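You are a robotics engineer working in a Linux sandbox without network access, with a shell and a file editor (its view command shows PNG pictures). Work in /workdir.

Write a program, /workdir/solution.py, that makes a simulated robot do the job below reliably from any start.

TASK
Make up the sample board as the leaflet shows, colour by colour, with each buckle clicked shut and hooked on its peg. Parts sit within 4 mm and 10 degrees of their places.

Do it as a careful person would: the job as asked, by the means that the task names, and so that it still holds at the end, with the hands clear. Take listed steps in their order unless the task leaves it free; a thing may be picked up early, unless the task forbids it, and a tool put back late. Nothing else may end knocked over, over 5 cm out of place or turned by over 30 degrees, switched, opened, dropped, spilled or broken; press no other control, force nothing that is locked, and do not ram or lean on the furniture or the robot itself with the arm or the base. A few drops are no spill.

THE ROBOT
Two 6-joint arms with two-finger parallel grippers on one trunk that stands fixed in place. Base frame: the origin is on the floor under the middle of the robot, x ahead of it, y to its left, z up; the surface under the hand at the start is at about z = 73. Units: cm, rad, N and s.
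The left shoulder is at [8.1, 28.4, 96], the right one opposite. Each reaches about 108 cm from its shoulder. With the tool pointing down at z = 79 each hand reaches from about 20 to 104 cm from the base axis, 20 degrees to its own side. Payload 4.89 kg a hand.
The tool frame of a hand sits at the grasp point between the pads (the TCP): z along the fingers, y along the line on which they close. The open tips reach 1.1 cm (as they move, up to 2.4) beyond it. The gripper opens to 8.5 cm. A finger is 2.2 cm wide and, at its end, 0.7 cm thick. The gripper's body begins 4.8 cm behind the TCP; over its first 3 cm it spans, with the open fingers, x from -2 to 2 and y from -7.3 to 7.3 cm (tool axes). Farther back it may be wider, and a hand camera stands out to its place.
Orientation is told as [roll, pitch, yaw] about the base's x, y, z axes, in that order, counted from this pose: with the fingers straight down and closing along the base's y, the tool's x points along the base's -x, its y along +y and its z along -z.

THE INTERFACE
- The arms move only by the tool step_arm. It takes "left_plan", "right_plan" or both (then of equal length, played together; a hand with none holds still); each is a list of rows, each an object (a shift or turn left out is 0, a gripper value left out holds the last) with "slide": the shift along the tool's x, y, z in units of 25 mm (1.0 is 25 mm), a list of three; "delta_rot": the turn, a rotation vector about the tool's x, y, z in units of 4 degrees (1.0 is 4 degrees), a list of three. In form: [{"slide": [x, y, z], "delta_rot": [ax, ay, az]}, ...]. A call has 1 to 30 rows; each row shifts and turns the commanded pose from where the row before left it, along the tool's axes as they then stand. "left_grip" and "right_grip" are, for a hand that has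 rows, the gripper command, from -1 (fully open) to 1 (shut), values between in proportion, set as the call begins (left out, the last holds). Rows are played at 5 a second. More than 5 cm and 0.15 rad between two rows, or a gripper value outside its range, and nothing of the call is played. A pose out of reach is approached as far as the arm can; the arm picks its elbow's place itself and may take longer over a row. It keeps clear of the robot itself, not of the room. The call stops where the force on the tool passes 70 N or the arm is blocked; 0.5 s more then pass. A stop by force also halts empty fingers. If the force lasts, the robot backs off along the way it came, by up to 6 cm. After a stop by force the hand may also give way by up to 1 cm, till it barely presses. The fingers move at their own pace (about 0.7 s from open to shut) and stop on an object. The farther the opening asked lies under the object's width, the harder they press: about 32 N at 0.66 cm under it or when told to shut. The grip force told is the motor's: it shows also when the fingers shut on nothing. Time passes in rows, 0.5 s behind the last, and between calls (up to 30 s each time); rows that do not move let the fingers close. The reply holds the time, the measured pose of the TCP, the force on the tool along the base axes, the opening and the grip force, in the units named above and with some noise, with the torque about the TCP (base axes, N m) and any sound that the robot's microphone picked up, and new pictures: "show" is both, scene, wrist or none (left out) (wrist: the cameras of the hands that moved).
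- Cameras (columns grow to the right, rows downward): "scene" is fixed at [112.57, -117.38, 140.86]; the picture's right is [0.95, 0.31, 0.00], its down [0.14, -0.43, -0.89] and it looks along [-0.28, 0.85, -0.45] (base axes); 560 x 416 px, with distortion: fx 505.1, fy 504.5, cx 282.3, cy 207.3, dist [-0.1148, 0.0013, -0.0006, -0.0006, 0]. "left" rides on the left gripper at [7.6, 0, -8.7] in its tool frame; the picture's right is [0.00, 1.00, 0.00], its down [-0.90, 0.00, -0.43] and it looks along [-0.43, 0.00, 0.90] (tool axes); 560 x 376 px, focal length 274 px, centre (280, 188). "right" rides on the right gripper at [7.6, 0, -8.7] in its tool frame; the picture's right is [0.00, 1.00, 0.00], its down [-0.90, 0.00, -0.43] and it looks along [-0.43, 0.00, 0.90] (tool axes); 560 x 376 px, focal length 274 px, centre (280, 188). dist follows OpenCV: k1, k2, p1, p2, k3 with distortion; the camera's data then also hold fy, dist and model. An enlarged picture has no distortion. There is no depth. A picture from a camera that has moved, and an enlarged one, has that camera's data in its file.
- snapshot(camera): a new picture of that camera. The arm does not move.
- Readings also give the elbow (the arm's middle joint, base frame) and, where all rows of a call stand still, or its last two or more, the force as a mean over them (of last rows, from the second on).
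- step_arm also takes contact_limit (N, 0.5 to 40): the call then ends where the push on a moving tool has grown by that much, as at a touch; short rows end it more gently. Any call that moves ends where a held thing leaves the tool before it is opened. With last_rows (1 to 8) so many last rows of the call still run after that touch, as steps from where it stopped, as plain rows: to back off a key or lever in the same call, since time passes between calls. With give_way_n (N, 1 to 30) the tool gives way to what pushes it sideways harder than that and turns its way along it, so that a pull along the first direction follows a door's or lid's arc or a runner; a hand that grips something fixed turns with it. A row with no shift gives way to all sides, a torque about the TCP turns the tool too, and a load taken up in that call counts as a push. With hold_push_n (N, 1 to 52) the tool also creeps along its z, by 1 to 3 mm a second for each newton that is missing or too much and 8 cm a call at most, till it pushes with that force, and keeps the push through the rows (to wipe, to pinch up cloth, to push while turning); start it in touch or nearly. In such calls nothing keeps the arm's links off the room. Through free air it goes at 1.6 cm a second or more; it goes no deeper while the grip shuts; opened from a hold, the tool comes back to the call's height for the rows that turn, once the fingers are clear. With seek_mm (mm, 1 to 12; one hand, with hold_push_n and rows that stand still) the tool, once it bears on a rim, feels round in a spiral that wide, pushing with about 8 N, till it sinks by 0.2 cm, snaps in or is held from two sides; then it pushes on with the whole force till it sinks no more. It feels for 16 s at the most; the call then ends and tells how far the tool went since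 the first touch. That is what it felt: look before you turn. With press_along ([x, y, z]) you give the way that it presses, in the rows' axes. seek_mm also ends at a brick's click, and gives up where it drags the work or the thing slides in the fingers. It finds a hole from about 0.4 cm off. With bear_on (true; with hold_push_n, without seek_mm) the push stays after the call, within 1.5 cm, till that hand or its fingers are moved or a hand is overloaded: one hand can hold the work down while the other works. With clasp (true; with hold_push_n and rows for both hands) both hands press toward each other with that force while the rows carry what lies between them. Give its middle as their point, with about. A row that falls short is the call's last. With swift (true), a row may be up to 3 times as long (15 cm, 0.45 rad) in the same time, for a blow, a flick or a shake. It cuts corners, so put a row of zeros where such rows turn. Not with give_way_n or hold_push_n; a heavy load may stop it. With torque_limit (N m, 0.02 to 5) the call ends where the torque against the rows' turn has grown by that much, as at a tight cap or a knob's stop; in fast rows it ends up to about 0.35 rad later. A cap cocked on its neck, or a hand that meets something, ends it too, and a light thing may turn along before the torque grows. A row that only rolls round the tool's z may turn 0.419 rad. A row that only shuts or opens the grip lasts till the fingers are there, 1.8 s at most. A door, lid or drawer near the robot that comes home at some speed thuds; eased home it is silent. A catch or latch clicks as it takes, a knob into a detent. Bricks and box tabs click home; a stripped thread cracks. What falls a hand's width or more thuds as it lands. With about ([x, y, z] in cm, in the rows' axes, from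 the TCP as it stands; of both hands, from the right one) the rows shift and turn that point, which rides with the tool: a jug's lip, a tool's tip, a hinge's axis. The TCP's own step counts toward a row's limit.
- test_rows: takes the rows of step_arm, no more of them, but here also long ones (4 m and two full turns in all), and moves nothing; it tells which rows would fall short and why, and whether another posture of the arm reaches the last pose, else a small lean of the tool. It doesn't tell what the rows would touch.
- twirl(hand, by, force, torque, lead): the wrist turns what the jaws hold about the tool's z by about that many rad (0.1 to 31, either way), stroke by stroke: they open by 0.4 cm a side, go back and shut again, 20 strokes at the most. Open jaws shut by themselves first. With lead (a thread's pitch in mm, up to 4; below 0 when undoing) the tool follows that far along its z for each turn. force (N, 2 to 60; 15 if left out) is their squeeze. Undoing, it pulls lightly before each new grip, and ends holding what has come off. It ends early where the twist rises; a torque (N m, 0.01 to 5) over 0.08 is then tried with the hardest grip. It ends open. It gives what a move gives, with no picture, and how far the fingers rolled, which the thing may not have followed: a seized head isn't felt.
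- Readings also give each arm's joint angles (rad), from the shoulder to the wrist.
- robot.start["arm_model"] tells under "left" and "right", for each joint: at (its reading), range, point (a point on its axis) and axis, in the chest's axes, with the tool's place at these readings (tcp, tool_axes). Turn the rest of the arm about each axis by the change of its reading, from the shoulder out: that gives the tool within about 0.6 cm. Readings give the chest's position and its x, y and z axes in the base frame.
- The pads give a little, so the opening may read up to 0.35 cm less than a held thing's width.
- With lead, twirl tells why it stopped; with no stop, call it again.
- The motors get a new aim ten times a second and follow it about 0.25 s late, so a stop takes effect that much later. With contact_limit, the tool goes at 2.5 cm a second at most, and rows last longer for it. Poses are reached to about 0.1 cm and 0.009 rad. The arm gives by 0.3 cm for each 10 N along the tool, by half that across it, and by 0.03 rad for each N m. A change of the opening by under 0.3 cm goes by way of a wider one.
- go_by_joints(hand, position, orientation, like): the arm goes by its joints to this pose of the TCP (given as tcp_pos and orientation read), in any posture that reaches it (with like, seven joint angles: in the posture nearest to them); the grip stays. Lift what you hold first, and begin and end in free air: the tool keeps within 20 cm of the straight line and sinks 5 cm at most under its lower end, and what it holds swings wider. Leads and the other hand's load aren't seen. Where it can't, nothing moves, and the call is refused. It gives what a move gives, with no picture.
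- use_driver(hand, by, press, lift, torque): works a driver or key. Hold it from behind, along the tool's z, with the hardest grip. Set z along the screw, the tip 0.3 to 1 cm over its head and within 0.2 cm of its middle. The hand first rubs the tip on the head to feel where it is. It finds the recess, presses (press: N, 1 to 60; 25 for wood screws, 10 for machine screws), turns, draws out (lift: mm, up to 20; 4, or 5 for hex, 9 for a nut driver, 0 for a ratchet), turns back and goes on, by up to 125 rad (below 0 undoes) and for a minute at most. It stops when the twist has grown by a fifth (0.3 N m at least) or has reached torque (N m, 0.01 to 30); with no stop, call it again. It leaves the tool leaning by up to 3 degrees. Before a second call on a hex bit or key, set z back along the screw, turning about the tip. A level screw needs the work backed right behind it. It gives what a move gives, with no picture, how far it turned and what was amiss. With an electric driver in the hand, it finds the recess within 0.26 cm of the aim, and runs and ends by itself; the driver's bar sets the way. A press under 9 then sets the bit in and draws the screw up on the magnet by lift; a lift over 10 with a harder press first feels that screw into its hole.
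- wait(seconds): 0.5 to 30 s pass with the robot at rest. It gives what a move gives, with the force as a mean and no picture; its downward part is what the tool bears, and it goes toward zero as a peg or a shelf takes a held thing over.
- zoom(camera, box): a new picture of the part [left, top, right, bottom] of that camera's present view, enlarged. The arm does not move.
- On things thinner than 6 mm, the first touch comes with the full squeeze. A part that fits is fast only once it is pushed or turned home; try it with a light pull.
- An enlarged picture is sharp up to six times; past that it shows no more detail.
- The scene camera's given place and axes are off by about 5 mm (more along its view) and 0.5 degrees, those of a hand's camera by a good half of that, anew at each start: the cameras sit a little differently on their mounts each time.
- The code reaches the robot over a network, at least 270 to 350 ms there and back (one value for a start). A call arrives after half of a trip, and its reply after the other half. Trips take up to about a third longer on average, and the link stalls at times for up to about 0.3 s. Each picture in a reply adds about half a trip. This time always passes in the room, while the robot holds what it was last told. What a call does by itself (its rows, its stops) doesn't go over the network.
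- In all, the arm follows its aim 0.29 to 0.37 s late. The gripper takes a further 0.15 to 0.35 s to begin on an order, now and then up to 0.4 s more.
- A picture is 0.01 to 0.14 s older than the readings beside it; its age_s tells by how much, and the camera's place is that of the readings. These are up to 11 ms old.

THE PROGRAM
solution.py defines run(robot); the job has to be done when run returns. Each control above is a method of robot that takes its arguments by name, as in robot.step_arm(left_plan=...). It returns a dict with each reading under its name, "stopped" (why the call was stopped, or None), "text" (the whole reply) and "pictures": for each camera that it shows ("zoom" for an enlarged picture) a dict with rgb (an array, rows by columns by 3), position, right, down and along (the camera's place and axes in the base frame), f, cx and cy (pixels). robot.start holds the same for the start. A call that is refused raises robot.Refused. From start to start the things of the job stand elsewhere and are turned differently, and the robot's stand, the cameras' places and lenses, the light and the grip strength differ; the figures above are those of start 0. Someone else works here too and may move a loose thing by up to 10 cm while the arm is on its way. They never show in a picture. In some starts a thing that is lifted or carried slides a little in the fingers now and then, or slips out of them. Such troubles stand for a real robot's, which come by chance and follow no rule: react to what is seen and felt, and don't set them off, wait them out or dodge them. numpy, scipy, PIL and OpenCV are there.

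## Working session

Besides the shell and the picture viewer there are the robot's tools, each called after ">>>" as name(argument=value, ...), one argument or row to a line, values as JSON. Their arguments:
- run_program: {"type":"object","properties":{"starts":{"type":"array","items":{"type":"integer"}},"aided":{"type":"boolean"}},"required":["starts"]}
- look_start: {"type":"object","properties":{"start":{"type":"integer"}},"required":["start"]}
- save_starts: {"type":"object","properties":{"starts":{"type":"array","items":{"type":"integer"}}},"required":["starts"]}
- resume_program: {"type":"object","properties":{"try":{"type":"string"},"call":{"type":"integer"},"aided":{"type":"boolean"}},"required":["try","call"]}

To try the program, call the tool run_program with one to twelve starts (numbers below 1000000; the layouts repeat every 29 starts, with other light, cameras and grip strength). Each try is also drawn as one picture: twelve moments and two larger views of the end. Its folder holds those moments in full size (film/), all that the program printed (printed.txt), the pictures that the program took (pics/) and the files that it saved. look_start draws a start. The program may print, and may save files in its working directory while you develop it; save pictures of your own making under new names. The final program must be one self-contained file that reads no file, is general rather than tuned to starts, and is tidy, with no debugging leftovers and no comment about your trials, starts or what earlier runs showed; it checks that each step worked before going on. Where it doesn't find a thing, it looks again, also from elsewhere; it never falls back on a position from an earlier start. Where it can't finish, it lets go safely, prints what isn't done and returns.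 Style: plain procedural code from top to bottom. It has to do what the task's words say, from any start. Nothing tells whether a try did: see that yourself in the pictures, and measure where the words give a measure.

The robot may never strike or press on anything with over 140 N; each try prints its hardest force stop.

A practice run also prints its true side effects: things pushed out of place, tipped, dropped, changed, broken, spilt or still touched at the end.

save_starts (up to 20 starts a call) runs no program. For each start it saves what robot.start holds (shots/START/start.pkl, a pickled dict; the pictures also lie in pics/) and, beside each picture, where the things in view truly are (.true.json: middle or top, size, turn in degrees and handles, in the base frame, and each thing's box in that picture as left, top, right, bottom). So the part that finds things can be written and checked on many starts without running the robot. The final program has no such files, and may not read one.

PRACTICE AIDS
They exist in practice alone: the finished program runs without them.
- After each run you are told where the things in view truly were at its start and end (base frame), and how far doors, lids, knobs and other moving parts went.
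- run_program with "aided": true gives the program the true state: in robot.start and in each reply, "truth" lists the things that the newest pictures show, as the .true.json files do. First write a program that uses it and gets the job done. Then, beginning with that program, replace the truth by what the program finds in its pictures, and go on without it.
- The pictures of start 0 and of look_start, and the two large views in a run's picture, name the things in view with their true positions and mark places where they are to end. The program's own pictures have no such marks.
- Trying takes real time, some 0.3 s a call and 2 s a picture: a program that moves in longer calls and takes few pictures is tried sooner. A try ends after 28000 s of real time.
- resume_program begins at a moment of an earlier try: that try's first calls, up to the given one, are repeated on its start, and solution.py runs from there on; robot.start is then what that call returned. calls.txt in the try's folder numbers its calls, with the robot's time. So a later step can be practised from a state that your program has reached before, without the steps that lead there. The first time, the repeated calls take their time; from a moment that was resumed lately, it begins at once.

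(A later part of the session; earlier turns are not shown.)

View /tmp/a.png

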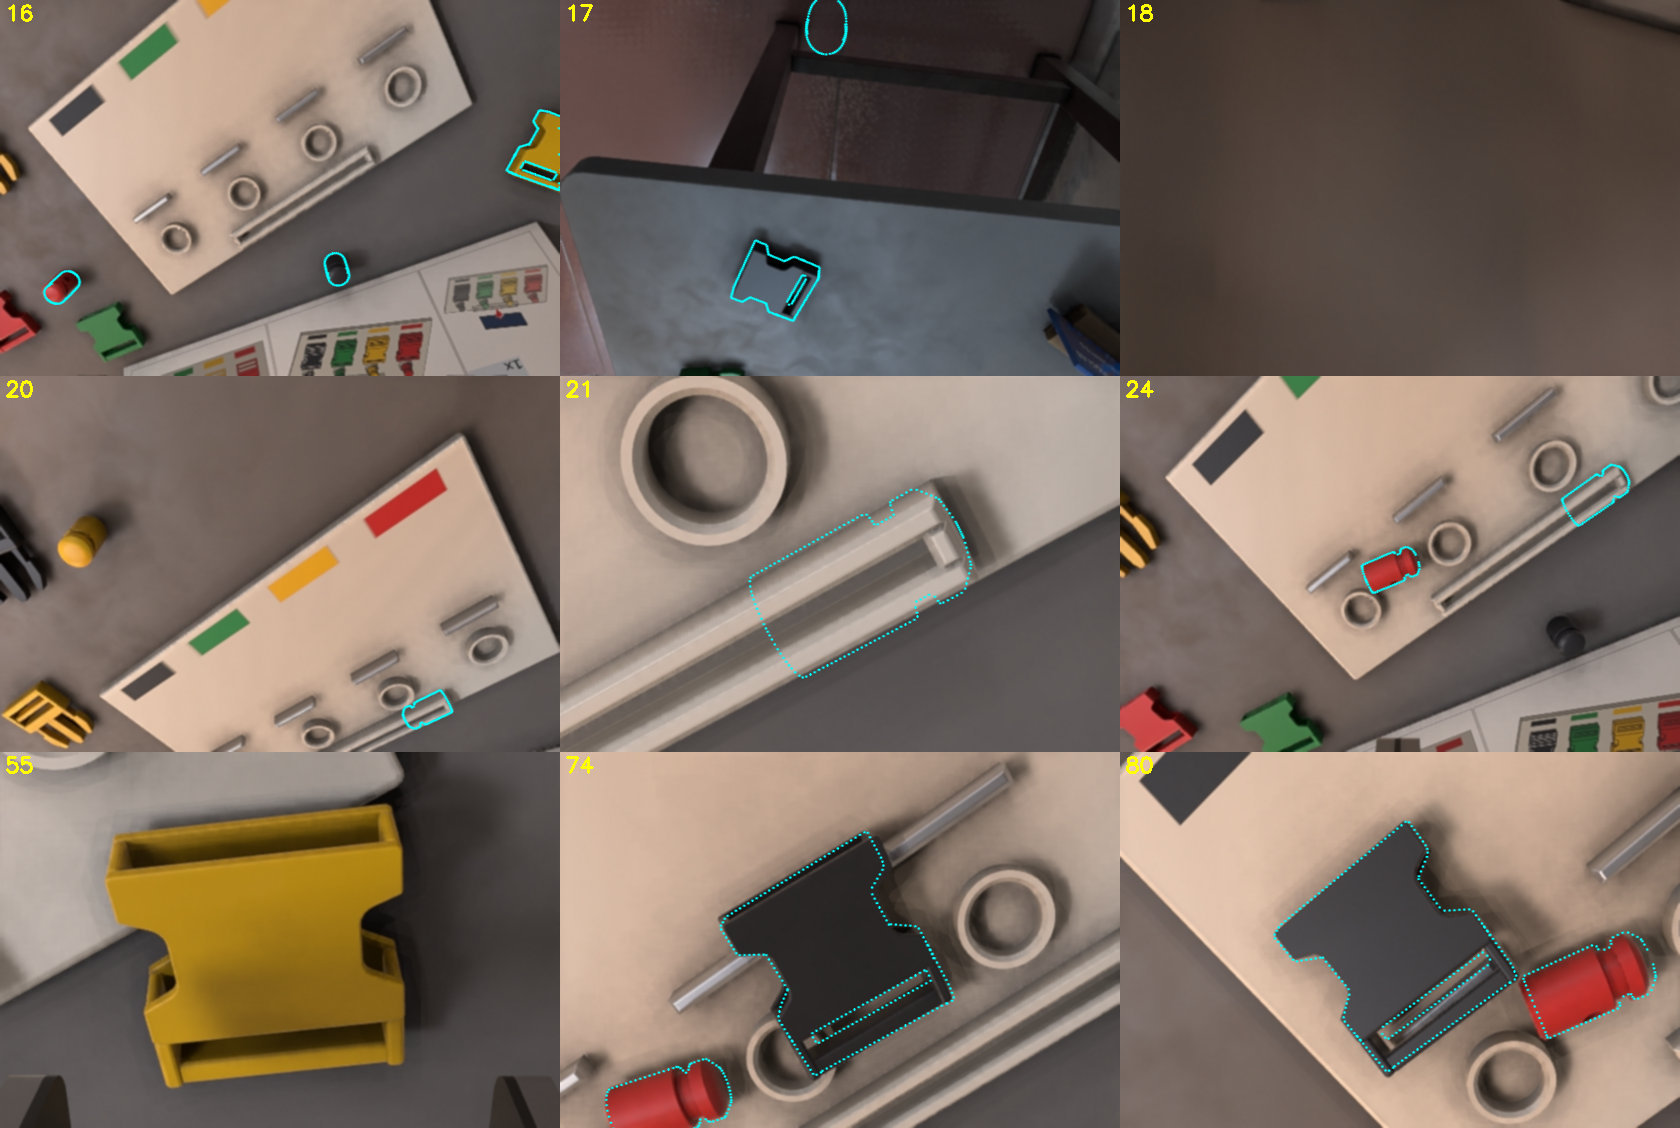

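```bash
cd /workdir; ls; ls src dev; wc -l src/*; cat dev/build.py; ls tries 2>/dev/null | tail -30
```

```text
dev
pics
runs
shots
solution.py
src
start0
dev:
base.py
build.py
collect.py
collect2.py
drop.py
ed.py
evalfit.py
fake.py
fitboard.py
lib.py
log.py
mont.py
names.py
plantest.py
prep.py
reach.py
reach2.py
shapefit.py
stage1.py
truth.py
util.py

src:
10_geometry.py
20_arm.py
25_motion.py
30_vision.py
33_board.py
36_parts.py
40_plan.py
45_look.py
50_work.py
60_main.py
  171 src/10_geometry.py
   81 src/20_arm.py
  158 src/25_motion.py
  205 src/30_vision.py
  129 src/33_board.py
  125 src/36_parts.py
  248 src/40_plan.py
  217 src/45_look.py
  257 src/50_work.py
  132 src/60_main.py
 1723 total
import sys,glob
extra=sys.argv[1:]
files=sorted(glob.glob('/workdir/src/*.py'))
if extra and extra[0]=='--nomain': files=[f for f in files if 'main' not in f]; extra=extra[1:]
open('/workdir/solution.py','w').write(''.join(open(f).read() for f in files)+''.join('\n\n'+open(f).read() for f in extra))
```

```bash
cd /workdir; cat src/10_geometry.py src/20_arm.py
```

```text
"""Makes up the sample board: sockets, clips, toggles, then the sign. Units: cm, rad, N."""
import collections
import functools
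import itertools

import cv2
import numpy as np
from scipy import ndimage
from scipy.spatial import Delaunay
from scipy.spatial.transform import Rotation

HANDS = ('left', 'right')
COLOURS = ('red', 'yellow', 'green', 'black')
TABLE = 73.0
X, Y, Z = np.eye(3)


# ---------------------------------------------------------------- poses (4 x 4 matrices)

def shift(x=0.0, y=0.0, z=0.0):
    pose = np.eye(4)
    pose[:3, 3] = x, y, z
    return pose


def turn(vector):
    pose = np.eye(4)
    pose[:3, :3] = cv2.Rodrigues(np.array(vector, float))[0]
    return pose


def rotvec(matrix):
    return Rotation.from_matrix(matrix[:3, :3]).as_rotvec()


def inv(pose):
    return np.linalg.inv(pose)


def apply(pose, points):
    return np.asarray(points, float) @ pose[:3, :3].T + pose[:3, 3]


def nudged(pose, step):
    """The pose shifted by step[:3] and turned by step[3:] in its own axes."""
    return pose @ shift(*step[:3]) @ turn(step[3:])


def standing(x, y, z, yaw):
    return shift(x, y, z) @ turn(Z * yaw)


def yaw_of(pose):
    return np.arctan2(pose[1, 0], pose[0, 0])


def raised(pose, height):
    return shift(z=height) @ pose


def wrap(angle):
    return (angle + np.pi) % (2 * np.pi) - np.pi


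def gap(a, b):
    """Distance and angle between two poses."""
    return np.linalg.norm(a[:3, 3] - b[:3, 3]), np.linalg.norm(rotvec(inv(a) @ b))


DOWN = turn(Y * np.pi)


# ---------------------------------------------------------------- shapes (unions of convex pieces)

def prism(outline, z0, z1):
    return np.array([(x, y, z) for x, y in outline for z in (z0, z1)], float)


def block(x0, x1, y0, y1, z0, z1):
    return prism(itertools.product((x0, x1), (y0, y1)), z0, z1)


def across(half, z0, z1):
    """A prism that is symmetric in x, from the right half of its outline."""
    return prism(half + [(-x, y) for x, y in half], z0, z1)


def mirrored(piece):
    return [piece, piece * [-1, 1, 1]]


def lathe(profile, x=0.0, y=0.0):
    angles = np.arange(32) * np.pi / 16
    return np.array([(x + r * np.cos(a), y + r * np.sin(a), z) for r, z in profile for a in angles])


# Parts: x across, y toward the back of the board, z up from the underside.
SHAPES = {
    'socket': [across([(2.28, -2.47), (2.28, -1.61), (1.6, -1.23)], 0, 1.3),
               block(-1.6, 1.6, -1.7, 0.5, 0, 1.3),
               across([(1.6, 0), (2.28, 0.47), (2.28, 1.32)], 0, 1.3),
               *mirrored(block(1.98, 2.28, 1, 2.47, 0, 1.3)),
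               block(-2.1, 2.1, 2, 2.5, 0.15, 1.15)],
    'clip': [block(-2.27, 2.27, -1.07, -0.32, 0, 1.3),
             *mirrored(block(1.97, 2.27, -2.96, -0.8, 0, 1.3)),
             block(-2.1, 2.1, -2, -1.58, 0.38, 0.92),
             block(-2.1, 2.1, -2.96, -2.52, 0.05, 1.25),
             across([(0.42, -0.4), (0.42, 2.44), (0.18, 3)], 0.3, 1),
             *mirrored(prism([(1.52, -0.4), (1.98, -0.4), (1.98, 0.9), (1.65, 0.9)], 0.3, 1)),
             *mirrored(prism([(1.65, 0.71), (2.22, 0.71), (2.22, 1.7), (1.68, 2.7), (1.38, 2.57)], 0.3, 1))],
    'toggle': [lathe([(0.95, 0), (0.95, 2.15)]), lathe([(0.7, 2), (0.7, 2.7)]),
               lathe([(0.92, 2.62), (0.92, 3.04), (0.6, 3.32), (0.2, 3.4)])],
    'sign': [block(-6, 6, -0.2, 0.2, 0, 6)],
}
WIDTH = {'socket': 4.6, 'clip': 4.6, 'toggle': 1.9, 'sign': 0.4}
HOLE_HEIGHT = 1.45
SIGN = ('blue', 'sign')
PARTS = [(colour, kind) for kind in ('socket', 'clip', 'toggle') for colour in COLOURS] + [SIGN]
REST = block(-4, 4, -1.8, 1.8, -0.5, 0.9)
LEAFLET = block(-21, 21, 0, 0.3, 0, 29.7)

# The board: origin in the middle of its top face, y toward the sign's slot.
BOARD_HEIGHT = 1.21
COLUMN = dict(zip(COLOURS, (np.arange(4) - 1.5) * 7.2))
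PATCH_Y, PEG_Y, CUP_Y, SLOT_Y = -7.475, 1.44, 4.623, 7.59
SHUT, BUCKLE_LENGTH = 2.2, 7.72
SEAT_Y = {'socket': PEG_Y - 1.64, 'clip': PEG_Y - 1.64 - SHUT, 'toggle': CUP_Y, 'sign': SLOT_Y}
FITTINGS = [block(-6.55, 6.55, SLOT_Y - 0.72, SLOT_Y + 0.72, 0, 1.2),
            *[block(x - 1.86, x + 1.86, PEG_Y - 0.25, PEG_Y + 0.25, 0, 1.2) for x in COLUMN.values()],
            *[lathe([(1.35, 0), (1.35, 0.85)], x, CUP_Y) for x in COLUMN.values()]]
SLAB = block(-15, 15, -8.8, 8.8, -BOARD_HEIGHT, 0)
LEAFLET_LEAN = 0.47


def seat(part):
    """Where a part belongs, in the board's frame."""
    colour, kind = part
    return shift(COLUMN.get(colour, 0.0), SEAT_Y[kind])


def upright(pose):
    return pose[2, 2] > 0.9


def middle(part, pose):
    corners = np.vstack(SHAPES[part[1]])
    return apply(pose, (corners.min(0) + corners.max(0)) / 2)


def tip_length(opening):
    return np.interp(opening, [1.7, 3.0, 4.0, 5.14, 6.42, 8.54], [2.42, 2.36, 2.27, 2.10, 1.81, 1.11])


def finger_pieces(opening):
    """Pads, finger backs and linkages in the tool's frame."""
    tip, half = tip_length(opening), opening / 2
    linkage = np.array([(x, y, z) for x in (-1.7, 1.7) for y, z in
                        ((half + 0.1, tip - 4.0), (half + 1.6, tip - 3.9), (half + 3.7, tip - 4.6),
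                         (7.2, -7.6), (1.0, -7.6))])
    pieces = [block(-1.1, 1.1, half, half + 0.75, tip - 3.8, tip),
              block(-0.8, 0.8, half + 0.7, half + 1.4, tip - 4.2, tip - 0.6), linkage]
    return pieces + [piece * [1, -1, 1] for piece in pieces]


@functools.lru_cache(None)
def hand_points(opening):
    """Points over the surface of the gripper and its camera, in the tool's frame."""
    pieces = finger_pieces(opening) + [block(-2, 2, -2, 2, -10, -4.7), block(6.4, 9.9, -1.4, 1.4, -11.4, -8.1),
                                       block(-5.6, -3.2, -1.7, 1.7, -11.7, -8), block(3, 7, -0.5, 0.5, -12, -9.5)]
    points = [a + (b - a) * t for piece in pieces for a, b in itertools.combinations(piece, 2) for t in (1 / 3, 2 / 3)]
    return np.vstack(pieces + points + [lathe([(4, z) for z in (-10, -13, -16, -19)])[::2]])


# ---------------------------------------------------------------- reach and clearance

ROLL_STOP = 3.03


def read_arm(model, chest):
    points = np.array(model['point']) + chest
    hinge, tcp = np.array(model['axis'][1]), np.array(model['tcp']) + chest
    flat = points - np.outer(points @ hinge, hinge)
    return {'base': points[0], 'side': (tcp - points[0]) @ hinge,
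            'upper': np.linalg.norm(flat[3] - flat[1]), 'fore': np.linalg.norm(flat[4] - flat[3]),
            'wrist': abs((points[6] - points[5]) @ model['axis'][5]),
            'tool': abs((points[5] - tcp) @ model['axis'][6])}


def posture(arm, tool):
    """Elbow bend, wrist roll and joint centres for a tool pose, or None where it is out of reach."""
    along = tool[:3, 2]
    wrist = tool[:3, 3] - arm['tool'] * along
    dx, dy = (wrist - arm['base'])[:2]
    if np.hypot(dx, dy) < 25:
        return None
    heading = np.arctan2(dy, dx) - np.arcsin(arm['side'] / np.hypot(dx, dy))
    ahead, hinge = np.array([np.cos(heading), np.sin(heading), 0]), np.array([-np.sin(heading), np.cos(heading), 0])
    if abs(along @ hinge) > 0.9:
        return None
    link = np.cross(along, hinge) / np.sqrt(1 - (along @ hinge) ** 2)
    knuckle = wrist - arm['wrist'] * link
    end = knuckle - arm['side'] * hinge - arm['base']
    span, a, b = np.linalg.norm(end), arm['upper'], arm['fore']
    bend = np.arccos(np.clip((span ** 2 - a * a - b * b) / (2 * a * b), -1, 1))
    if not 0.2 < bend < 2.55:
        return None
    rise = np.arctan2(end[2], end @ ahead) + np.arcsin(b * np.sin(bend) / span)
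    elbow = a * (np.cos(rise) * ahead + np.sin(rise) * Z)
    forearm = [arm['base'] + end + (elbow - end) * t for t in (0, 0.15, 0.3, 0.5, 0.75, 1)]
    return {'bend': bend, 'roll': np.arctan2(link @ tool[:3, 1], -link @ tool[:3, 0]),
            'joints': np.array([wrist, knuckle, knuckle - arm['side'] * hinge / 2] + forearm)}


def box(pose, points):
    """An obstacle round points given in the pose's frame: three rows that map into it, and its half sizes."""
    low, high = points.min(0), points.max(0)
    return np.vstack([inv(pose @ shift(*(low + high) / 2))[:3], np.append((high - low) / 2, 0)])


def distance(points, boxes, enough=3.0):
    """The least distance from the points to the boxes, up to what is enough; below 0 inside."""
    boxes, centre = np.reshape(boxes, (-1, 4, 4)), points.mean(0)
    radius = np.linalg.norm(points - centre, axis=1).max()
    beyond = np.maximum(abs(boxes[:, :3, :3] @ centre + boxes[:, :3, 3]) - boxes[:, 3, :3], 0)
    near = boxes[np.linalg.norm(beyond, axis=1) < radius + enough]
    out = abs(near[:, :3, :3] @ points.T + near[:, :3, 3:]) - near[:, 3, :3, None]
    return (np.sqrt((np.maximum(out, 0) ** 2).sum(1)) + np.minimum(out.max(1), 0)).min(initial=enough)


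def obstacles(world, without=()):
    """Boxes round all that is known to stand on the table, and round the space behind the leaflet."""
    boxes = [box(pose, np.vstack(SHAPES[part[1]])) for part, pose in world['parts'].items() if part not in without]
    if 'rest' in world:
        boxes.append(box(world['rest'], REST))
    if 'board' in world:
        boxes += [box(world['board'], piece) for piece in FITTINGS + [SLAB] * ('slab' not in without)]
    if 'leaflet' in world:
        boxes += [box(world['leaflet'] @ turn(-X * LEAFLET_LEAN), block(-22, 22, -0.3, 10, 0, 31)),
                  box(world['leaflet'], block(-100, 100, 6.5, 60, 0, 5.5)),
                  box(world['leaflet'], block(-100, 100, 17, 60, 0, 80))]
    return boxes


def room(world, hand, tool, points, boxes, roll=ROLL_STOP - 0.12):
    """Clearance of the hand (its points) and the arm at a tool pose, and the posture; -inf where out of reach."""
    state = posture(world['arms'][hand], tool)
    if state is None or abs(state['roll']) > roll:
        return -np.inf, None
    placed, bulky, joints = apply(tool, points), points[:, 2] < -4, state['joints']
    return min(distance(placed[~bulky], boxes), distance(placed[bulky], boxes, 3.6) - 0.6,
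               distance(joints, boxes, 9.5) - 6.5, placed[bulky, 2].min() - TABLE - 1,
               joints[:, 2].min() - TABLE - 7), state
```

```bash
cd /workdir; cat src/25_motion.py src/30_vision.py
```

```text
# ---------------------------------------------------------------- moving

class Trouble(Exception):
    """A step did not work as meant."""


class NoWay(Trouble):
    """No clear way leads to a goal; the hand has not moved."""


def other(hand):
    return HANDS[hand == 'left']


def tool_pose(world, hand):
    reply = world['reply']
    tilt = turn(Rotation.from_euler('xyz', reply[hand + '_orientation']).as_rotvec())
    return shift(*reply[hand + '_tcp_pos']) @ tilt @ DOWN


def opening_of(world, hand):
    return world['reply'][hand + '_gripper_width']


def step_arm(world, hand, rows, **options):
    world['reply'] = world['robot'].step_arm(**{hand + '_plan': rows}, **options)
    world['snaps'] += 'snap' in world['reply']['text']
    return world['reply']


def row_between(a, b):
    step = inv(a) @ b
    return {'slide': (step[:3, 3] / 2.5).tolist(), 'delta_rot': (rotvec(step) / np.radians(4)).tolist()}


def line(start, end, stride):
    """Poses along the straight way, without the first."""
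    length, angle = gap(start, end)
    count = int(max(1, np.ceil(length / stride), np.ceil(angle / 0.1)))
    move, spin = end[:3, 3] - start[:3, 3], rotvec(inv(start) @ end)
    return [shift(*move * k / count) @ start @ turn(spin * k / count) for k in range(1, count + 1)]


def follow(world, hand, poses, touch=None):
    """Moves through the poses. With touch (N) it stops at a contact, and returns whether it met one."""
    poses = [tool_pose(world, hand)] + poses
    rows = [row_between(a, b) for a, b in zip(poses, poses[1:])] + [{}, {}]
    for first in range(0, len(rows), 30):
        reply = step_arm(world, hand, rows[first:first + 30], **({'contact_limit': touch} if touch else {}))
        if reply['stopped']:
            if touch and 'as much as was asked' in reply['stopped']:
                return True
            raise Trouble(reply['stopped'])
    if gap(tool_pose(world, hand), poses[-1])[0] > 1.5 or gap(tool_pose(world, hand), poses[-1])[1] > 0.1:
        raise Trouble('the %s hand fell short of its goal' % hand)
    return False


def slide(world, hand, goal, stride=2.0, touch=None):
    return follow(world, hand, line(tool_pose(world, hand), goal, stride), touch)


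def settle(world, hand, goal, tolerance):
    """Corrects in small steps till the hand is at the goal; its height matters less."""
    for _ in range(4):
        now = tool_pose(world, hand)
        error, askew = (goal - now)[:3, 3], gap(now, goal)[1] > 0.009
        if np.linalg.norm(error * [1, 1, 0.4]) < tolerance and not askew:
            break
        slide(world, hand, goal if askew else shift(*error) @ now, 0.5)


def set_fingers(world, hand, opening):
    command = float(np.clip(1 - opening / 4.27, -1, 1))
    step_arm(world, hand, [{}], **{hand + '_grip': command})
    step_arm(world, hand, [{}, {}])
    return opening_of(world, hand)


def polar(arm, tool):
    """A tool pose as bearing, radius and height round the shoulder, with its lean and the spin of the wrist."""
    dx, dy = (tool[:3, 3] - arm['base'])[:2]
    bearing = np.arctan2(dy, dx)
    local = turn(-Z * bearing) @ tool
    axis = np.cross(-Z, local[:3, 2])
    lean = axis * np.arccos(np.clip(-local[2, 2], -1, 1)) / max(np.linalg.norm(axis), 1e-9)
    roll = (posture(arm, tool) or {'roll': 0})['roll']
    spin = wrap(yaw_of(turn(-lean) @ local @ DOWN) + roll) - roll
    return np.array([bearing, np.hypot(dx, dy), tool[2, 3], lean[0], lean[1], spin])


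def sweep(arm, start, end):
    """Poses between two sets of polar values; the wrist never rolls through its stop."""
    change = abs(end - start)
    length = np.linalg.norm(change[:3] * [max(start[1], end[1]), 1, 1])
    count = int(np.ceil(max(length / 3, (change[0] + np.hypot(*change[3:5]) + change[5]) / 0.13) - 0.01))
    return [standing(*arm['base'][:2], height, bearing) @ shift(radius) @ turn((tip, lean, 0)) @ turn(Z * spin) @ DOWN
            for bearing, radius, height, tip, lean, spin in np.linspace(start, end, count + 1)[1:]]


def other_arm(world, hand):
    """Boxes round the arm that rests."""
    tool = tool_pose(world, other(hand))
    state = posture(world['arms'][other(hand)], tool)
    return [box(tool, block(-7, 11, -8, 8, -29, 3))] + [box(shift(*joint), block(-7, 7, -7, 7, -7, 7))
                                                        for joint in (state['joints'] if state else [])]


def load_points(world, hand):
    """The corners of the held part, in the tool's frame."""
    if not world['held'][hand]:
        return np.zeros((0, 3))
    part, grip = world['held'][hand]
    return apply(grip, np.vstack(SHAPES[part[1]]))


def route(world, hand, goal):
    """A low, clear way to the goal for the hand and what it holds: up, across and down."""
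    arm, start = world['arms'][hand], tool_pose(world, hand)
    points = np.vstack([hand_points(round(opening_of(world, hand), 1)), load_points(world, hand)])
    table = box(shift(z=TABLE), block(-200, 200, -200, 200, -50, 0))
    boxes = np.array(obstacles(world) + other_arm(world, hand) + [table])
    ends = [(pose, room(world, hand, pose, points, boxes, ROLL_STOP)[0]) for pose in (start, goal)]
    first, last = polar(arm, start), polar(arm, goal)

    def corner(values, height, inward):
        middling = np.clip(values[1], 45, max(45, values[1] - inward))
        return np.array([values[0], middling if inward else values[1], max(values[2], height), *values[3:]])

    def passable(pose):
        """Near its ends the way may be as tight as they are."""
        need = min([2.0] + [max(clear, -50) - 0.4 + 0.25 * gap(pose, end)[0] for end, clear in ends if clear > -np.inf])
        near_start = gap(pose, start)[0] < 3.1 and ends[0][1] == -np.inf
        return near_start or room(world, hand, pose, points, boxes, ROLL_STOP)[0] >= need

    for height, inward in itertools.product(TABLE + np.array([0, 9, 12, 16, 21, 28, 36]), (0, 3, 8, 16, 30)):
        stops = [first, corner(first, height, inward), corner(last, height, inward), last]
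        poses = [pose for a, b in zip(stops, stops[1:]) for pose in sweep(arm, a, b)]
        if all(map(passable, poses)):
            return poses or [goal]
    raise NoWay('no clear way for the %s hand' % hand)


def park(world, hand):
    base = world['arms'][hand]['base']
    goal = standing(*base[:2], TABLE + 38, 0.25 * np.sign(base[1])) @ shift(35) @ DOWN
    if gap(tool_pose(world, hand), goal)[0] > 2:
        follow(world, hand, route(world, hand, goal))


def travel(world, hand, goal):
    """Brings one hand to the goal, with the other out of its way unless that holds something."""
    if not world['held'][other(hand)]:
        park(world, other(hand))
    world['active'] = hand
    follow(world, hand, route(world, hand, goal))


# ---------------------------------------------------------------- pictures

CAMERA = shift(7.6, 0, -8.7) @ turn(-Y * 0.4458) @ turn(Z * np.pi / 2)
FOCAL, PICTURE = 273.5, np.array([560, 376])


def camera_at(world, hand, tool):
    """The geometry of a hand camera's whole view from a tool pose."""
    return {'pose': nudged(tool @ CAMERA, world['mounts'][hand]), 'f': FOCAL, 'centre': PICTURE / 2}


def make_view(world, hand, picture):
    """A hand camera's picture with the camera's pose and a mask of the fingers."""
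    tool = tool_pose(world, hand)
    view = {**camera_at(world, hand, tool), 'hand': hand, 'tool': tool, 'f': picture['f'],
            'centre': np.array([picture['cx'], picture['cy']]) - 0.5,
            'rgb': cv2.GaussianBlur(np.asarray(picture['rgb'], np.float32), (0, 0), 0.8)}
    fingers = silhouette(view, finger_pieces(opening_of(world, hand)), tool)
    view['hidden'] = grown(fingers, view['f'] * (0.012 if world['mounts'][hand].any() else 0.05) + 2)
    return view


def project(view, points):
    local = (np.asarray(points) - view['pose'][:3, 3]) @ view['pose'][:3, :3]
    return local[..., :2] / np.maximum(local[..., 2:], 0.5) * view['f'] + view['centre']


def on_level(view, pixel, height):
    """The point at that height which a pixel shows."""
    ray = view['pose'][:3, :3] @ np.append((np.asarray(pixel) - view['centre']) / view['f'], 1)
    return view['pose'][:3, 3] + ray * (height - view['pose'][2, 3]) / min(ray[2], -1e-3)


def pixels_per_cm(view, point):
    return view['f'] / max((point - view['pose'][:3, 3]) @ view['pose'][:3, 2], 1)


def take_view(world, hand, points=None):
    """A new picture, enlarged round the given points where there are any."""
    step_arm(world, hand, [{}])
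    if points is None:
        return make_view(world, hand, world['robot'].snapshot(camera=hand)['pictures'][hand])
    pixels = np.clip(project(camera_at(world, hand, tool_pose(world, hand)), points), 0, PICTURE)
    size = PICTURE * np.clip((np.ptp(pixels, axis=0) / PICTURE).max() * 1.05, 1 / 6, 1)
    corner = np.clip((pixels.min(0) + pixels.max(0) - size) / 2, 0, PICTURE - size)
    reply = world['robot'].zoom(camera=hand, box=np.concatenate([corner, corner + size]).round().tolist())
    return make_view(world, hand, reply['pictures']['zoom'])


def around(point, radius):
    """Points round a point: on a level ring, and a little above and below."""
    return point + lathe([(radius, 0), (0, min(radius, 4)), (0, -min(radius, 2))])


def grown(mask, margin):
    return cv2.dilate(mask, np.ones((2 * int(margin) + 1,) * 2, np.uint8))


def sample(image, pixels, outside=0):
    return ndimage.map_coordinates(image, [pixels[..., 1], pixels[..., 0]], order=1, cval=outside, output=float)


def channel(view, colour):
    """An image that is high where the picture shows this colour."""
    if colour not in view:
        red, green, blue = np.moveaxis(view['rgb'], 2, 0)
        if colour == 'black':
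            view[colour] = -0.5 * np.log(view['rgb'].max(2) + 12)
        elif colour == 'white':
            view[colour] = view['rgb'].min(2) / 255
        else:
            high, low = {'red': (red, np.maximum(green, blue)), 'yellow': (np.minimum(red, green), blue),
                         'green': (green, red), 'blue': (blue, red)}[colour]
            view[colour] = (high - low) / (high + low + 16)
    return view[colour]


def colour_within(view, mask, hidden):
    """The colour that stands out inside a mask; all greys count as black."""
    inside = (mask > 0) & (hidden == 0)
    if inside.sum() < 10:
        return None
    images = {colour: channel(view, colour) for colour in ('red', 'yellow', 'green', 'blue')}
    excess = {colour: np.percentile(image[inside], 62) - np.clip(np.median(image[::4, ::4]), -0.1, 0.1)
              for colour, image in images.items()}
    strongest = max(excess, key=excess.get)
    return strongest if excess[strongest] > 0.17 else 'black'


def silhouette(view, pieces, pose):
    mask = np.zeros(view['rgb'].shape[:2], np.uint8)
    for piece in pieces:
        pixels = np.clip(project(view, apply(pose, piece)), -2e4, 2e4)
        cv2.fillConvexPoly(mask, cv2.convexHull(np.round(pixels * 16).astype(np.int32)), 1, shift=4)
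    return mask


def outline(view, pieces, pose):
    """Points (in the shape's frame) on the outline that the view shows, with outward normals in the picture."""
    starts, ends = [], []
    for piece in pieces:
        hull = cv2.convexHull(project(view, apply(pose, piece)).astype(np.float32), returnPoints=False)[:, 0]
        starts.append(piece[hull])
        ends.append(piece[np.roll(hull, -1)])
    starts, ends = np.vstack(starts), np.vstack(ends)
    runs = project(view, apply(pose, ends)) - project(view, apply(pose, starts))
    lengths = np.linalg.norm(runs, axis=1)
    spacing = min(0.15 * pixels_per_cm(view, pose[:3, 3]), 5)
    counts = np.clip(np.ceil(lengths / spacing - 0.3), 0, 200).astype(int)
    edge = np.repeat(np.arange(len(counts)), counts)
    along = (np.arange(len(edge)) - np.repeat(np.cumsum(counts) - counts, counts) + 0.5) / counts[edge]
    points = starts[edge] + (ends - starts)[edge] * along[:, None]
    normals = runs[edge, ::-1] * [1, -1] / lengths[edge, None]
    mask, pixels = silhouette(view, pieces, pose), project(view, apply(pose, points))
    free = sample(mask, pixels + normals * 2.2) + sample(mask, pixels + normals * 3.5) < 0.2
    return points[free], normals[free]


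def profiles(image, pixels, normals, reach):
    """The image along each normal, from reach pixels inside to as far outside."""
    spots = pixels[:, None] + normals[:, None] * np.arange(-reach, reach + 1)[:, None]
    side = normals[:, None, ::-1] * [1, -1]
    return sum(sample(image, spots + side * k, np.nan) for k in (-1, 0, 1)) / 3


def falling(image):
    """An edge measure: how steeply the image falls."""
    def measure(pixels, normals, reach):
        profile = profiles(image, pixels, normals, reach + 1)
        return (profile[:, :-2] - profile[:, 2:]) / 0.025
    return measure


def contrast(view, image=None):
    """An edge measure: the picture's own contrast, favoured where the given image falls."""
    def measure(pixels, normals, reach):
        rgb = np.dstack([profiles(view['rgb'][..., k], pixels, normals, reach + 1) for k in range(3)])
        change = np.linalg.norm(rgb[:, :-2] - rgb[:, 2:], axis=2) / (rgb.sum(2).sum(1)[:, None] / rgb.shape[1] + 90) * 75
        if image is None:
            return change
        profile = profiles(image, pixels, normals, reach + 3)
        return change * np.clip((profile[:, :-6] - profile[:, 6:]) / 0.1, 0.1, 1)
    return measure


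def find_edges(measure, pixels, normals, reach):
    """Along each normal, where within reach the measure peaks, and whether that is a distinct edge."""
    steps, strength = np.arange(-reach, reach + 1), np.nan_to_num(measure(pixels, normals, reach + 1))
    best = np.argmax(strength[:, 1:-1] * np.exp(-0.5 * (steps / reach) ** 2), axis=1)
    before, peak, after = (strength[np.arange(len(best)), best + k] for k in range(3))
    fine = np.clip((before - after) / np.minimum(before - 2 * peak + after, -1e-9) / 2, -1, 1)
    return steps[best] + fine, peak >= np.maximum(1, np.maximum(before, after))


def match(view, measure, pieces, pose, reach, hidden, wanted=lambda x, y, z: np.isfinite(x)):
    """Pairs points on a shape's outline with edges in the picture, up to reach (cm) away."""
    points, normals = outline(view, pieces, pose)
    points, normals = points[wanted(*points.T)], normals[wanted(*points.T)]
    pixels, scale = project(view, apply(pose, points)), pixels_per_cm(view, pose[:3, 3])
    seen = sample(hidden, pixels, 1) < 0.1
    offsets, found = find_edges(measure, pixels[seen], normals[seen], int(max(2, reach * scale)))
    noise = 0.015 + 0.5 / scale
    return {'view': view, 'points': points[seen], 'normals': normals[seen], 'scale': scale, 'noise': noise,
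            'edges': pixels[seen] + normals[seen] * offsets[:, None], 'found': found,
            'spread': max(noise, reach / 3), 'unseen': np.sum(~seen)}


def misfit(pairs, pose):
    """How far (cm) each model point lies from its edge."""
    pixels = project(pairs['view'], apply(pose, pairs['points']))
    return ((pixels - pairs['edges']) * pairs['normals']).sum(1) / pairs['scale']


def robust_step(matches, residuals, prior, slack):
    """One Gauss-Newton step. residuals(step) lists the misfits; prior is how far the unknowns have strayed."""
    errors = np.concatenate(residuals(np.zeros(len(slack))))
    slopes = np.column_stack([(np.concatenate(residuals(unit * 1e-4)) - errors) / 1e-4 for unit in np.eye(len(slack))])
    found = np.concatenate([pairs['found'] for pairs in matches])
    spread = np.concatenate([np.full(len(pairs['found']), pairs['spread']) for pairs in matches])
    step = np.zeros(len(slack))
    for _ in range(4):
        weights = found / (spread ** 2 + (errors + slopes @ step) ** 2) / 6
        step = -np.linalg.solve(slopes.T @ (slopes * weights[:, None]) + np.diag(slack ** -2.0),
                                slopes.T @ (errors * weights) + prior / slack ** 2)
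    return step


def fit(matcher, guess, slack, reaches, frame=None, least_seen=0.6):
    """Moves a pose till its model lies on the edges. slack tells how freely it shifts and turns in the frame's
    axes (level ones by default). Returns the pose and the share of its edges that agree."""
    frame = shift(*guess[:3, 3]) if frame is None else frame
    strayed, slack, offset = np.zeros(6), np.array(slack, float), inv(frame) @ guess
    for reach in reaches:
        matches = matcher(nudged(frame, strayed) @ offset, reach)
        if sum(len(pairs['found']) for pairs in matches) < 12:
            return guess, 0.0
        strayed += robust_step(matches, lambda step: [misfit(pairs, nudged(frame, strayed + step) @ offset)
                                                      for pairs in matches], strayed, slack)
    pose = nudged(frame, strayed) @ offset
    agree = np.concatenate([pairs['found'] & (abs(misfit(pairs, pose)) < 0.035 + 2 * pairs['noise'])
                            for pairs in matches])
    whole = len(agree) + sum(pairs['unseen'] for pairs in matches)
    return pose, agree.sum() / max(len(agree), 25, least_seen * whole)
```

```bash
cd /workdir; cat src/33_board.py src/36_parts.py
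```

```text
# ---------------------------------------------------------------- finding the board and the leaflet

FLAT = (3, 3, 1e-3, 1e-4, 1e-4, 0.5)
COARSE, FINE = (0.9, 0.6, 0.4, 0.25, 0.15, 0.1), (0.35, 0.2, 0.12, 0.1)
PATCHES = [block(x - 2.28, x + 2.28, PATCH_Y - 0.71, PATCH_Y + 0.71, 0, 0) for x in COLUMN.values()]
RIMS, BORES = ([lathe([(radius, 0.87)], x, CUP_Y) for x in COLUMN.values()] for radius in (1.34, 1.075))


def cover(world, view, without=None):
    """A mask of the fingers, the other parts and the sign's rest. Only its own colour can blur a held part."""
    mask = np.zeros_like(view['hidden'])
    held = {held[0]: tool_pose(world, hand) @ held[1] for hand, held in world['held'].items() if held}
    for part, pose in {**world['parts'], **held}.items():
        if part != without and (without not in held or part[0] == without[0]):
            mask |= silhouette(view, SHAPES[part[1]], pose)
    if 'rest' in world and without != SIGN and without not in held:
        mask |= silhouette(view, [REST], world['rest'])
    return view['hidden'] | grown(mask, view['f'] * 0.006 + 2)


def board_matches(view, pose, reach, hidden):
    """Edge pairs for the colour patches and, once close, the rims of the cups."""
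    white = channel(view, 'white')
    groups = [(-white, PATCHES)] + [(white, RIMS), (-white, BORES)] * (reach < 0.4)
    return [match(view, falling(image), pieces, pose, reach, hidden) for image, pieces in groups]


def fit_board(world, view, guess, reaches=COARSE, slack=FLAT):
    """The board's pose near the guess, and how well it agrees with the picture (0 to 1)."""
    hidden = cover(world, view)
    pose, score = fit(lambda pose, reach: board_matches(view, pose, reach, hidden), guess, slack, reaches, None, 0.1)
    wrong = sum(colour_within(view, silhouette(view, [piece], pose), hidden) not in (colour, None)
                for colour, piece in zip(COLOURS, PATCHES))
    return pose, score * (wrong < 2)


def blobs(view, colour, height):
    """Places (at that height) and areas (cm2) of the spots of one colour."""
    image = channel(view, colour)
    if colour == 'black':
        ground = ndimage.percentile_filter(image[::8, ::8], 30, size=max(5, int(view['f'] / 32)))
        masks = [image - cv2.resize(ground, image.shape[::-1]) > level for level in (0.3, 0.14)]
    else:
        masks = [image - np.median(image) > level for level in (0.26, 0.13)]
    found = []
    for mask in masks:
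        _, _, stats, centres = cv2.connectedComponentsWithStats((mask & (view['hidden'] == 0)).astype(np.uint8))
        for stat, centre in zip(stats[1:], centres[1:]):
            point = on_level(view, centre, height)
            area = stat[cv2.CC_STAT_AREA] / pixels_per_cm(view, point) ** 2
            if stat[cv2.CC_STAT_AREA] > 8 and 0.8 < area < 110 and np.linalg.norm(point - view['pose'][:3, 3]) < 110:
                if all(np.linalg.norm(point - known) > 1 for known, _ in found):
                    found.append((point, area))
    return found


def spot_board(world, view):
    """The board's pose from its row of colour patches, or None."""
    height, white = TABLE + BOARD_HEIGHT, channel(view, 'white')
    spots = {colour: [point for point, area in blobs(view, colour, height) if area < 11] for colour in COLOURS[:3]}
    best, best_score = None, 0.7
    for first, second in itertools.combinations(COLOURS[:3], 2):
        for a, b in itertools.product(spots[first], spots[second]):
            if abs(np.linalg.norm(b - a) - (COLUMN[second] - COLUMN[first])) > 1:
                continue
            guess = standing(*a, np.arctan2(*(b - a)[1::-1])) @ shift(-COLUMN[first], -PATCH_Y)
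            inside, beside = (project(view, apply(guess, [(x + dx, PATCH_Y, 0) for x in COLUMN.values()]))
                              for dx in (0, 3.2))
            if np.sum(sample(white, beside) > 1.5 * sample(white, inside, 1)) >= 3:
                pose, score = fit_board(world, view, guess, COARSE[:3])
                if score > best_score:
                    best, best_score = pose, score
    return best


def fit_leaflet(world, view, guess):
    """The pose of the leaflet's foot near the guess, and how well the leaflet's lower half agrees with the picture."""
    hidden = view['hidden'] | grown(silhouette(view, [SLAB], world['board']), 1)
    light, sheet = np.log(channel(view, 'white') + 0.03), apply(turn(-X * LEAFLET_LEAN), LEAFLET)
    pose = fit(lambda pose, reach: [match(view, falling(light), [sheet], pose, reach, hidden, wanted=lambda x, y, z: z < 13)],
               guess, (3, 1, 1e-3, 1e-4, 1e-4, 0.03), (2.5, 1.8, 1.2, 0.8, 0.5))[0]
    shares = []
    for side in (lambda x, y, z: z < 0.1, lambda x, y, z: (x < -20.9) & (z < 13), lambda x, y, z: (x > 20.9) & (z < 13)):
        pairs = match(view, falling(light), [sheet], pose, 0.6, hidden, wanted=side)
        pixels = project(view, apply(pose, pairs['points']))
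        inner, outer = (sample(light, pixels + pairs['normals'] * step) for step in (-3, 3))
        shares.append(np.sum((inner > outer + 0.15) & (abs(misfit(pairs, pose)) < 0.4)) / max(len(pixels), 50))
    return pose, (shares[0] + max(shares[1:]) + min(shares[1:]) / 2) / 2.5


def spot_leaflet(world, view):
    """The likeliest pose of the leaflet's foot, a long edge on the table with white paper beyond it, and its score."""
    centre = world['board'][:3, 3] * [1, 1, 0] + Z * TABLE
    hidden = view['hidden'] | silhouette(view, [SLAB], world['board'])
    light = np.where(hidden, np.nan, np.log(channel(view, 'white') + 0.03))
    grid = np.stack(np.meshgrid(np.arange(-40, 40.5, 0.5), np.arange(8, 36, 0.5), 0), -1)[:, :, 0]
    frames, scores = [standing(*centre, yaw) for yaw in np.radians(np.arange(0, 360, 1.5))], []
    for frame in frames:
        ground = sample(light, project(view, apply(frame, grid)), np.nan)
        scores.append(np.clip(np.nan_to_num(ground[3:] - ground[:-3]) / 0.3, -1, 1))
    scores = ndimage.uniform_filter(np.array(scores), (1, 2, 84), mode='constant')
    peaks = np.argwhere((scores == ndimage.maximum_filter(scores, (5, 7, 21))) & (scores > 0.25))
    fits = [fit_leaflet(world, view, frames[index] @ shift(*grid[row + 1, column]))
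            for index, row, column in sorted(peaks.tolist(), key=lambda peak: -scores[tuple(peak)])[:12]]
    return max(fits, key=lambda entry: entry[1], default=(None, 0))


def calibrate(world, hand, views):
    """Fits a camera's mount and the board's pose to views from several sides. Returns the typical misfit."""
    slack = np.array(FLAT + (0.3, 0.3, 0.4, 0.006, 0.006, 0.006))
    guess, values = world['board'], np.zeros(12)

    def adopt(values):
        world['board'], world['mounts'][hand] = nudged(guess, values[:6]), values[6:]
        for view in views:
            view['pose'] = camera_at(world, hand, view['tool'])['pose']
        return world['board']

    def residuals(step):
        pose = adopt(values + step)
        return [misfit(pairs, pose) for pairs in matches]

    for reach in (1.5, 1.2, 0.9, 0.6, 0.4, 0.25, 0.15, 0.1, 0.1):
        matches = [pairs for view in views for pairs in board_matches(view, adopt(values), reach, view['hidden'])]
        values = values + robust_step(matches, residuals, values, slack)
    errors = residuals(0)
    return max(np.median(abs(error)) for error in errors[::3] if len(error) > 20)


# ---------------------------------------------------------------- finding the parts

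def top_faces(kind):
    return [piece[piece[:, 2] == piece[:, 2].max()] for piece in SHAPES[kind]]


def part_matches(view, part, pose, reach):
    """Edge pairs for a part's outline and top face. A black part may shine as light as the table."""
    colour, kind = part
    image = channel(view, colour)
    if part == SIGN:
        image = np.clip(image - np.median(image[::4, ::4]), 0, 0.24)
    edge_on = part == SIGN and upright(pose) and abs(apply(inv(pose), view['pose'][:3, 3])[1]) < 1.2
    pieces = top_faces(kind) if edge_on else SHAPES[kind]
    if colour != 'black' and reach > 0.3:
        groups = [(falling(image), pieces)]
    else:
        groups = [(contrast(view, None if colour == 'black' else image), pieces)]
        groups += [(contrast(view), top_faces(kind))] * (kind in ('socket', 'clip'))

    def bare(x, y, z):
        """Leaves out the foot of a part that stands in a cup, in the slot or in the rest."""
        if view.get('held') or not upright(pose) or kind in ('socket', 'clip') or pose[2, 3] < TABLE + 0.3:
            return np.isfinite(z)
        return (z > 1.15) | (abs(x) > 4.4) & (pose[2, 3] < TABLE + 0.9)

    return [match(view, measure, pieces, pose, reach, view['hidden'], bare) for measure, pieces in groups]


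def fit_part(view, part, guess, slack=FLAT, reaches=FINE, frame=None, expected=False):
    """A part's pose near the guess, and how well it agrees with the picture (0 to 1).
    More of it may be hidden where it is expected."""
    least_seen = 0.28 if expected else 0.6
    if part[1] == 'toggle' and upright(guess) and frame is None:
        slack = (*slack[:5], 1e-4)
    if part == SIGN and frame is None:
        reaches = (0.6, 0.5) + reaches
    pose, score = fit(lambda pose, reach: part_matches(view, part, pose, reach), guess, slack, reaches, frame, least_seen)
    inside = silhouette(view, SHAPES[part[1]], pose)
    return pose, score * (colour_within(view, inside, view['hidden']) == part[0])


def fit_either_way(view, part, guess, expected=False):
    """Like fit_part; a socket or a lying toggle, much the same from both ends, is also tried back to front."""
    guesses = [guess]
    if part[1] == 'socket':
        guesses += [guess @ turn(Z * np.pi) @ shift(y=y) for y in (0, 1.1)]
    elif part[1] == 'toggle' and not upright(guess):
        guesses += [guess @ shift(z=3.4) @ turn(Y * np.pi)]
    fits = [fit_part(view, part, guess, FLAT, COARSE[1:], None, expected) for guess in guesses]
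    return max(fits, key=lambda entry: entry[1])


def cutout(view, point, radius, scale=10):
    """A small view round a point, with so many pixels per cm."""
    zoom, size = scale / pixels_per_cm(view, point), int(2 * radius * scale)
    offset = size / 2 - project(view, point) * zoom
    warp = np.column_stack([np.eye(2) * zoom, offset])
    rgb = cv2.GaussianBlur(view['rgb'], (0, 0), 0.4 / zoom) if zoom < 0.6 else view['rgb']
    return {'pose': view['pose'], 'f': view['f'] * zoom, 'centre': view['centre'] * zoom + offset,
            'rgb': cv2.warpAffine(rgb, warp, (size, size), borderMode=cv2.BORDER_REPLICATE),
            'hidden': cv2.warpAffine(view['hidden'], warp, (size, size), flags=cv2.INTER_NEAREST, borderValue=1)}


def edge_field(image, floor):
    """The direction of the image's edges as a two-channel field, the same for a rise as for a fall."""
    dx, dy = (cv2.Sobel(image.astype(np.float32), -1, a, b, scale=1 / 8) for a, b in ((1, 0), (0, 1)))
    field = np.dstack([dx * dx - dy * dy, 2 * dx * dy]) / (dx * dx + dy * dy + floor ** 2)[..., None]
    return cv2.GaussianBlur(field, (0, 0), 1.2)


def search(view, part, guesses, centre, radius):
    """Slides each guessed pose over the picture, up to radius (cm) from the centre; the best fitting come first."""
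    colour, kind = part
    extent = np.linalg.norm(np.ptp(np.vstack(SHAPES[kind]), axis=0)) / 2 + 0.4
    window, stamp = cutout(view, centre, extent + radius), cutout(view, centre, extent)
    field = edge_field(channel(window, colour), 0.012) * (grown(window['hidden'], 1) == 0)[..., None]
    shapes = [SHAPES[kind]] + [top_faces(kind)] * (colour == 'black' and kind != 'toggle')
    found = []
    for guess in guesses:
        guess = shift(*(centre - middle(part, guess))[:2]) @ guess
        drawn = sum(silhouette(stamp, pieces, guess) for pieces in shapes).astype(np.float32)
        pattern = edge_field(cv2.GaussianBlur(drawn, (0, 0), 0.7), 0.1)
        _, score, _, spot = cv2.minMaxLoc(cv2.matchTemplate(field, pattern, cv2.TM_CCORR) / ((pattern ** 2).sum() + 1))
        seen = middle(part, guess)
        found.append((score, shift(*on_level(window, project(stamp, seen) + spot, seen[2]) - seen) @ guess))
    return [pose for _, pose in sorted(found, key=lambda entry: -entry[0])]


def tipped(kind):
    """The pose of a toggle or sign that has fallen forward."""
    return shift(z=WIDTH[kind] / 2) @ turn(X * np.pi / 2)


def resting_poses(kind, height, fallen):
    """The ways in which a part can stand on a level, or lie on it once fallen."""
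    count = 24 if kind == 'sign' else 1 if kind == 'toggle' and not fallen else 48
    return [standing(0, 0, height, yaw) @ (tipped(kind) if fallen else np.eye(4)) for yaw in np.arange(count) * np.pi / 24]


def sightings(view, part, height, fallen=False):
    """Scores and poses of everything in the view that looks like the part on that level."""
    guesses = resting_poses(part[1], height, fallen)
    least = 0 if part[0] == 'black' else {'socket': 6, 'clip': 5, 'toggle': 1, 'sign': 3}[part[1]]
    return [fit_part(view, part, guess)[::-1]
            for point, area in blobs(view, part[0], middle(part, guesses[0])[2]) if area > least
            for guess in search(view, part, guesses, point, 3)[:2]]


def find_hole(view, pose):
    """The bearing of a standing toggle's cross hole, and how distinctly its rim shows (0 to 1)."""
    toward = view['pose'][:3, 3] - pose[:3, 3]
    bearings = np.arctan2(toward[1], toward[0]) + np.radians(np.arange(-60, 61))
    light, ring = np.log(view['rgb'].sum(2) + 20), np.arange(24) * np.pi / 12

    def circle(radius):
        angles = bearings[:, None] + radius * np.cos(ring) / 0.95
        heights = np.broadcast_to(HOLE_HEIGHT + radius * np.sin(ring), angles.shape)
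        return sample(light, project(view, pose[:3, 3] + np.dstack([0.95 * np.cos(angles), 0.95 * np.sin(angles), heights])))

    depth = np.clip((circle(0.41) - circle(0.25)) / 0.2, -1, 1).mean(1)
    peak = depth > depth.max() - 0.2
    return bearings[peak].mean(), depth.max() * (not peak[0] and not peak[-1])
```

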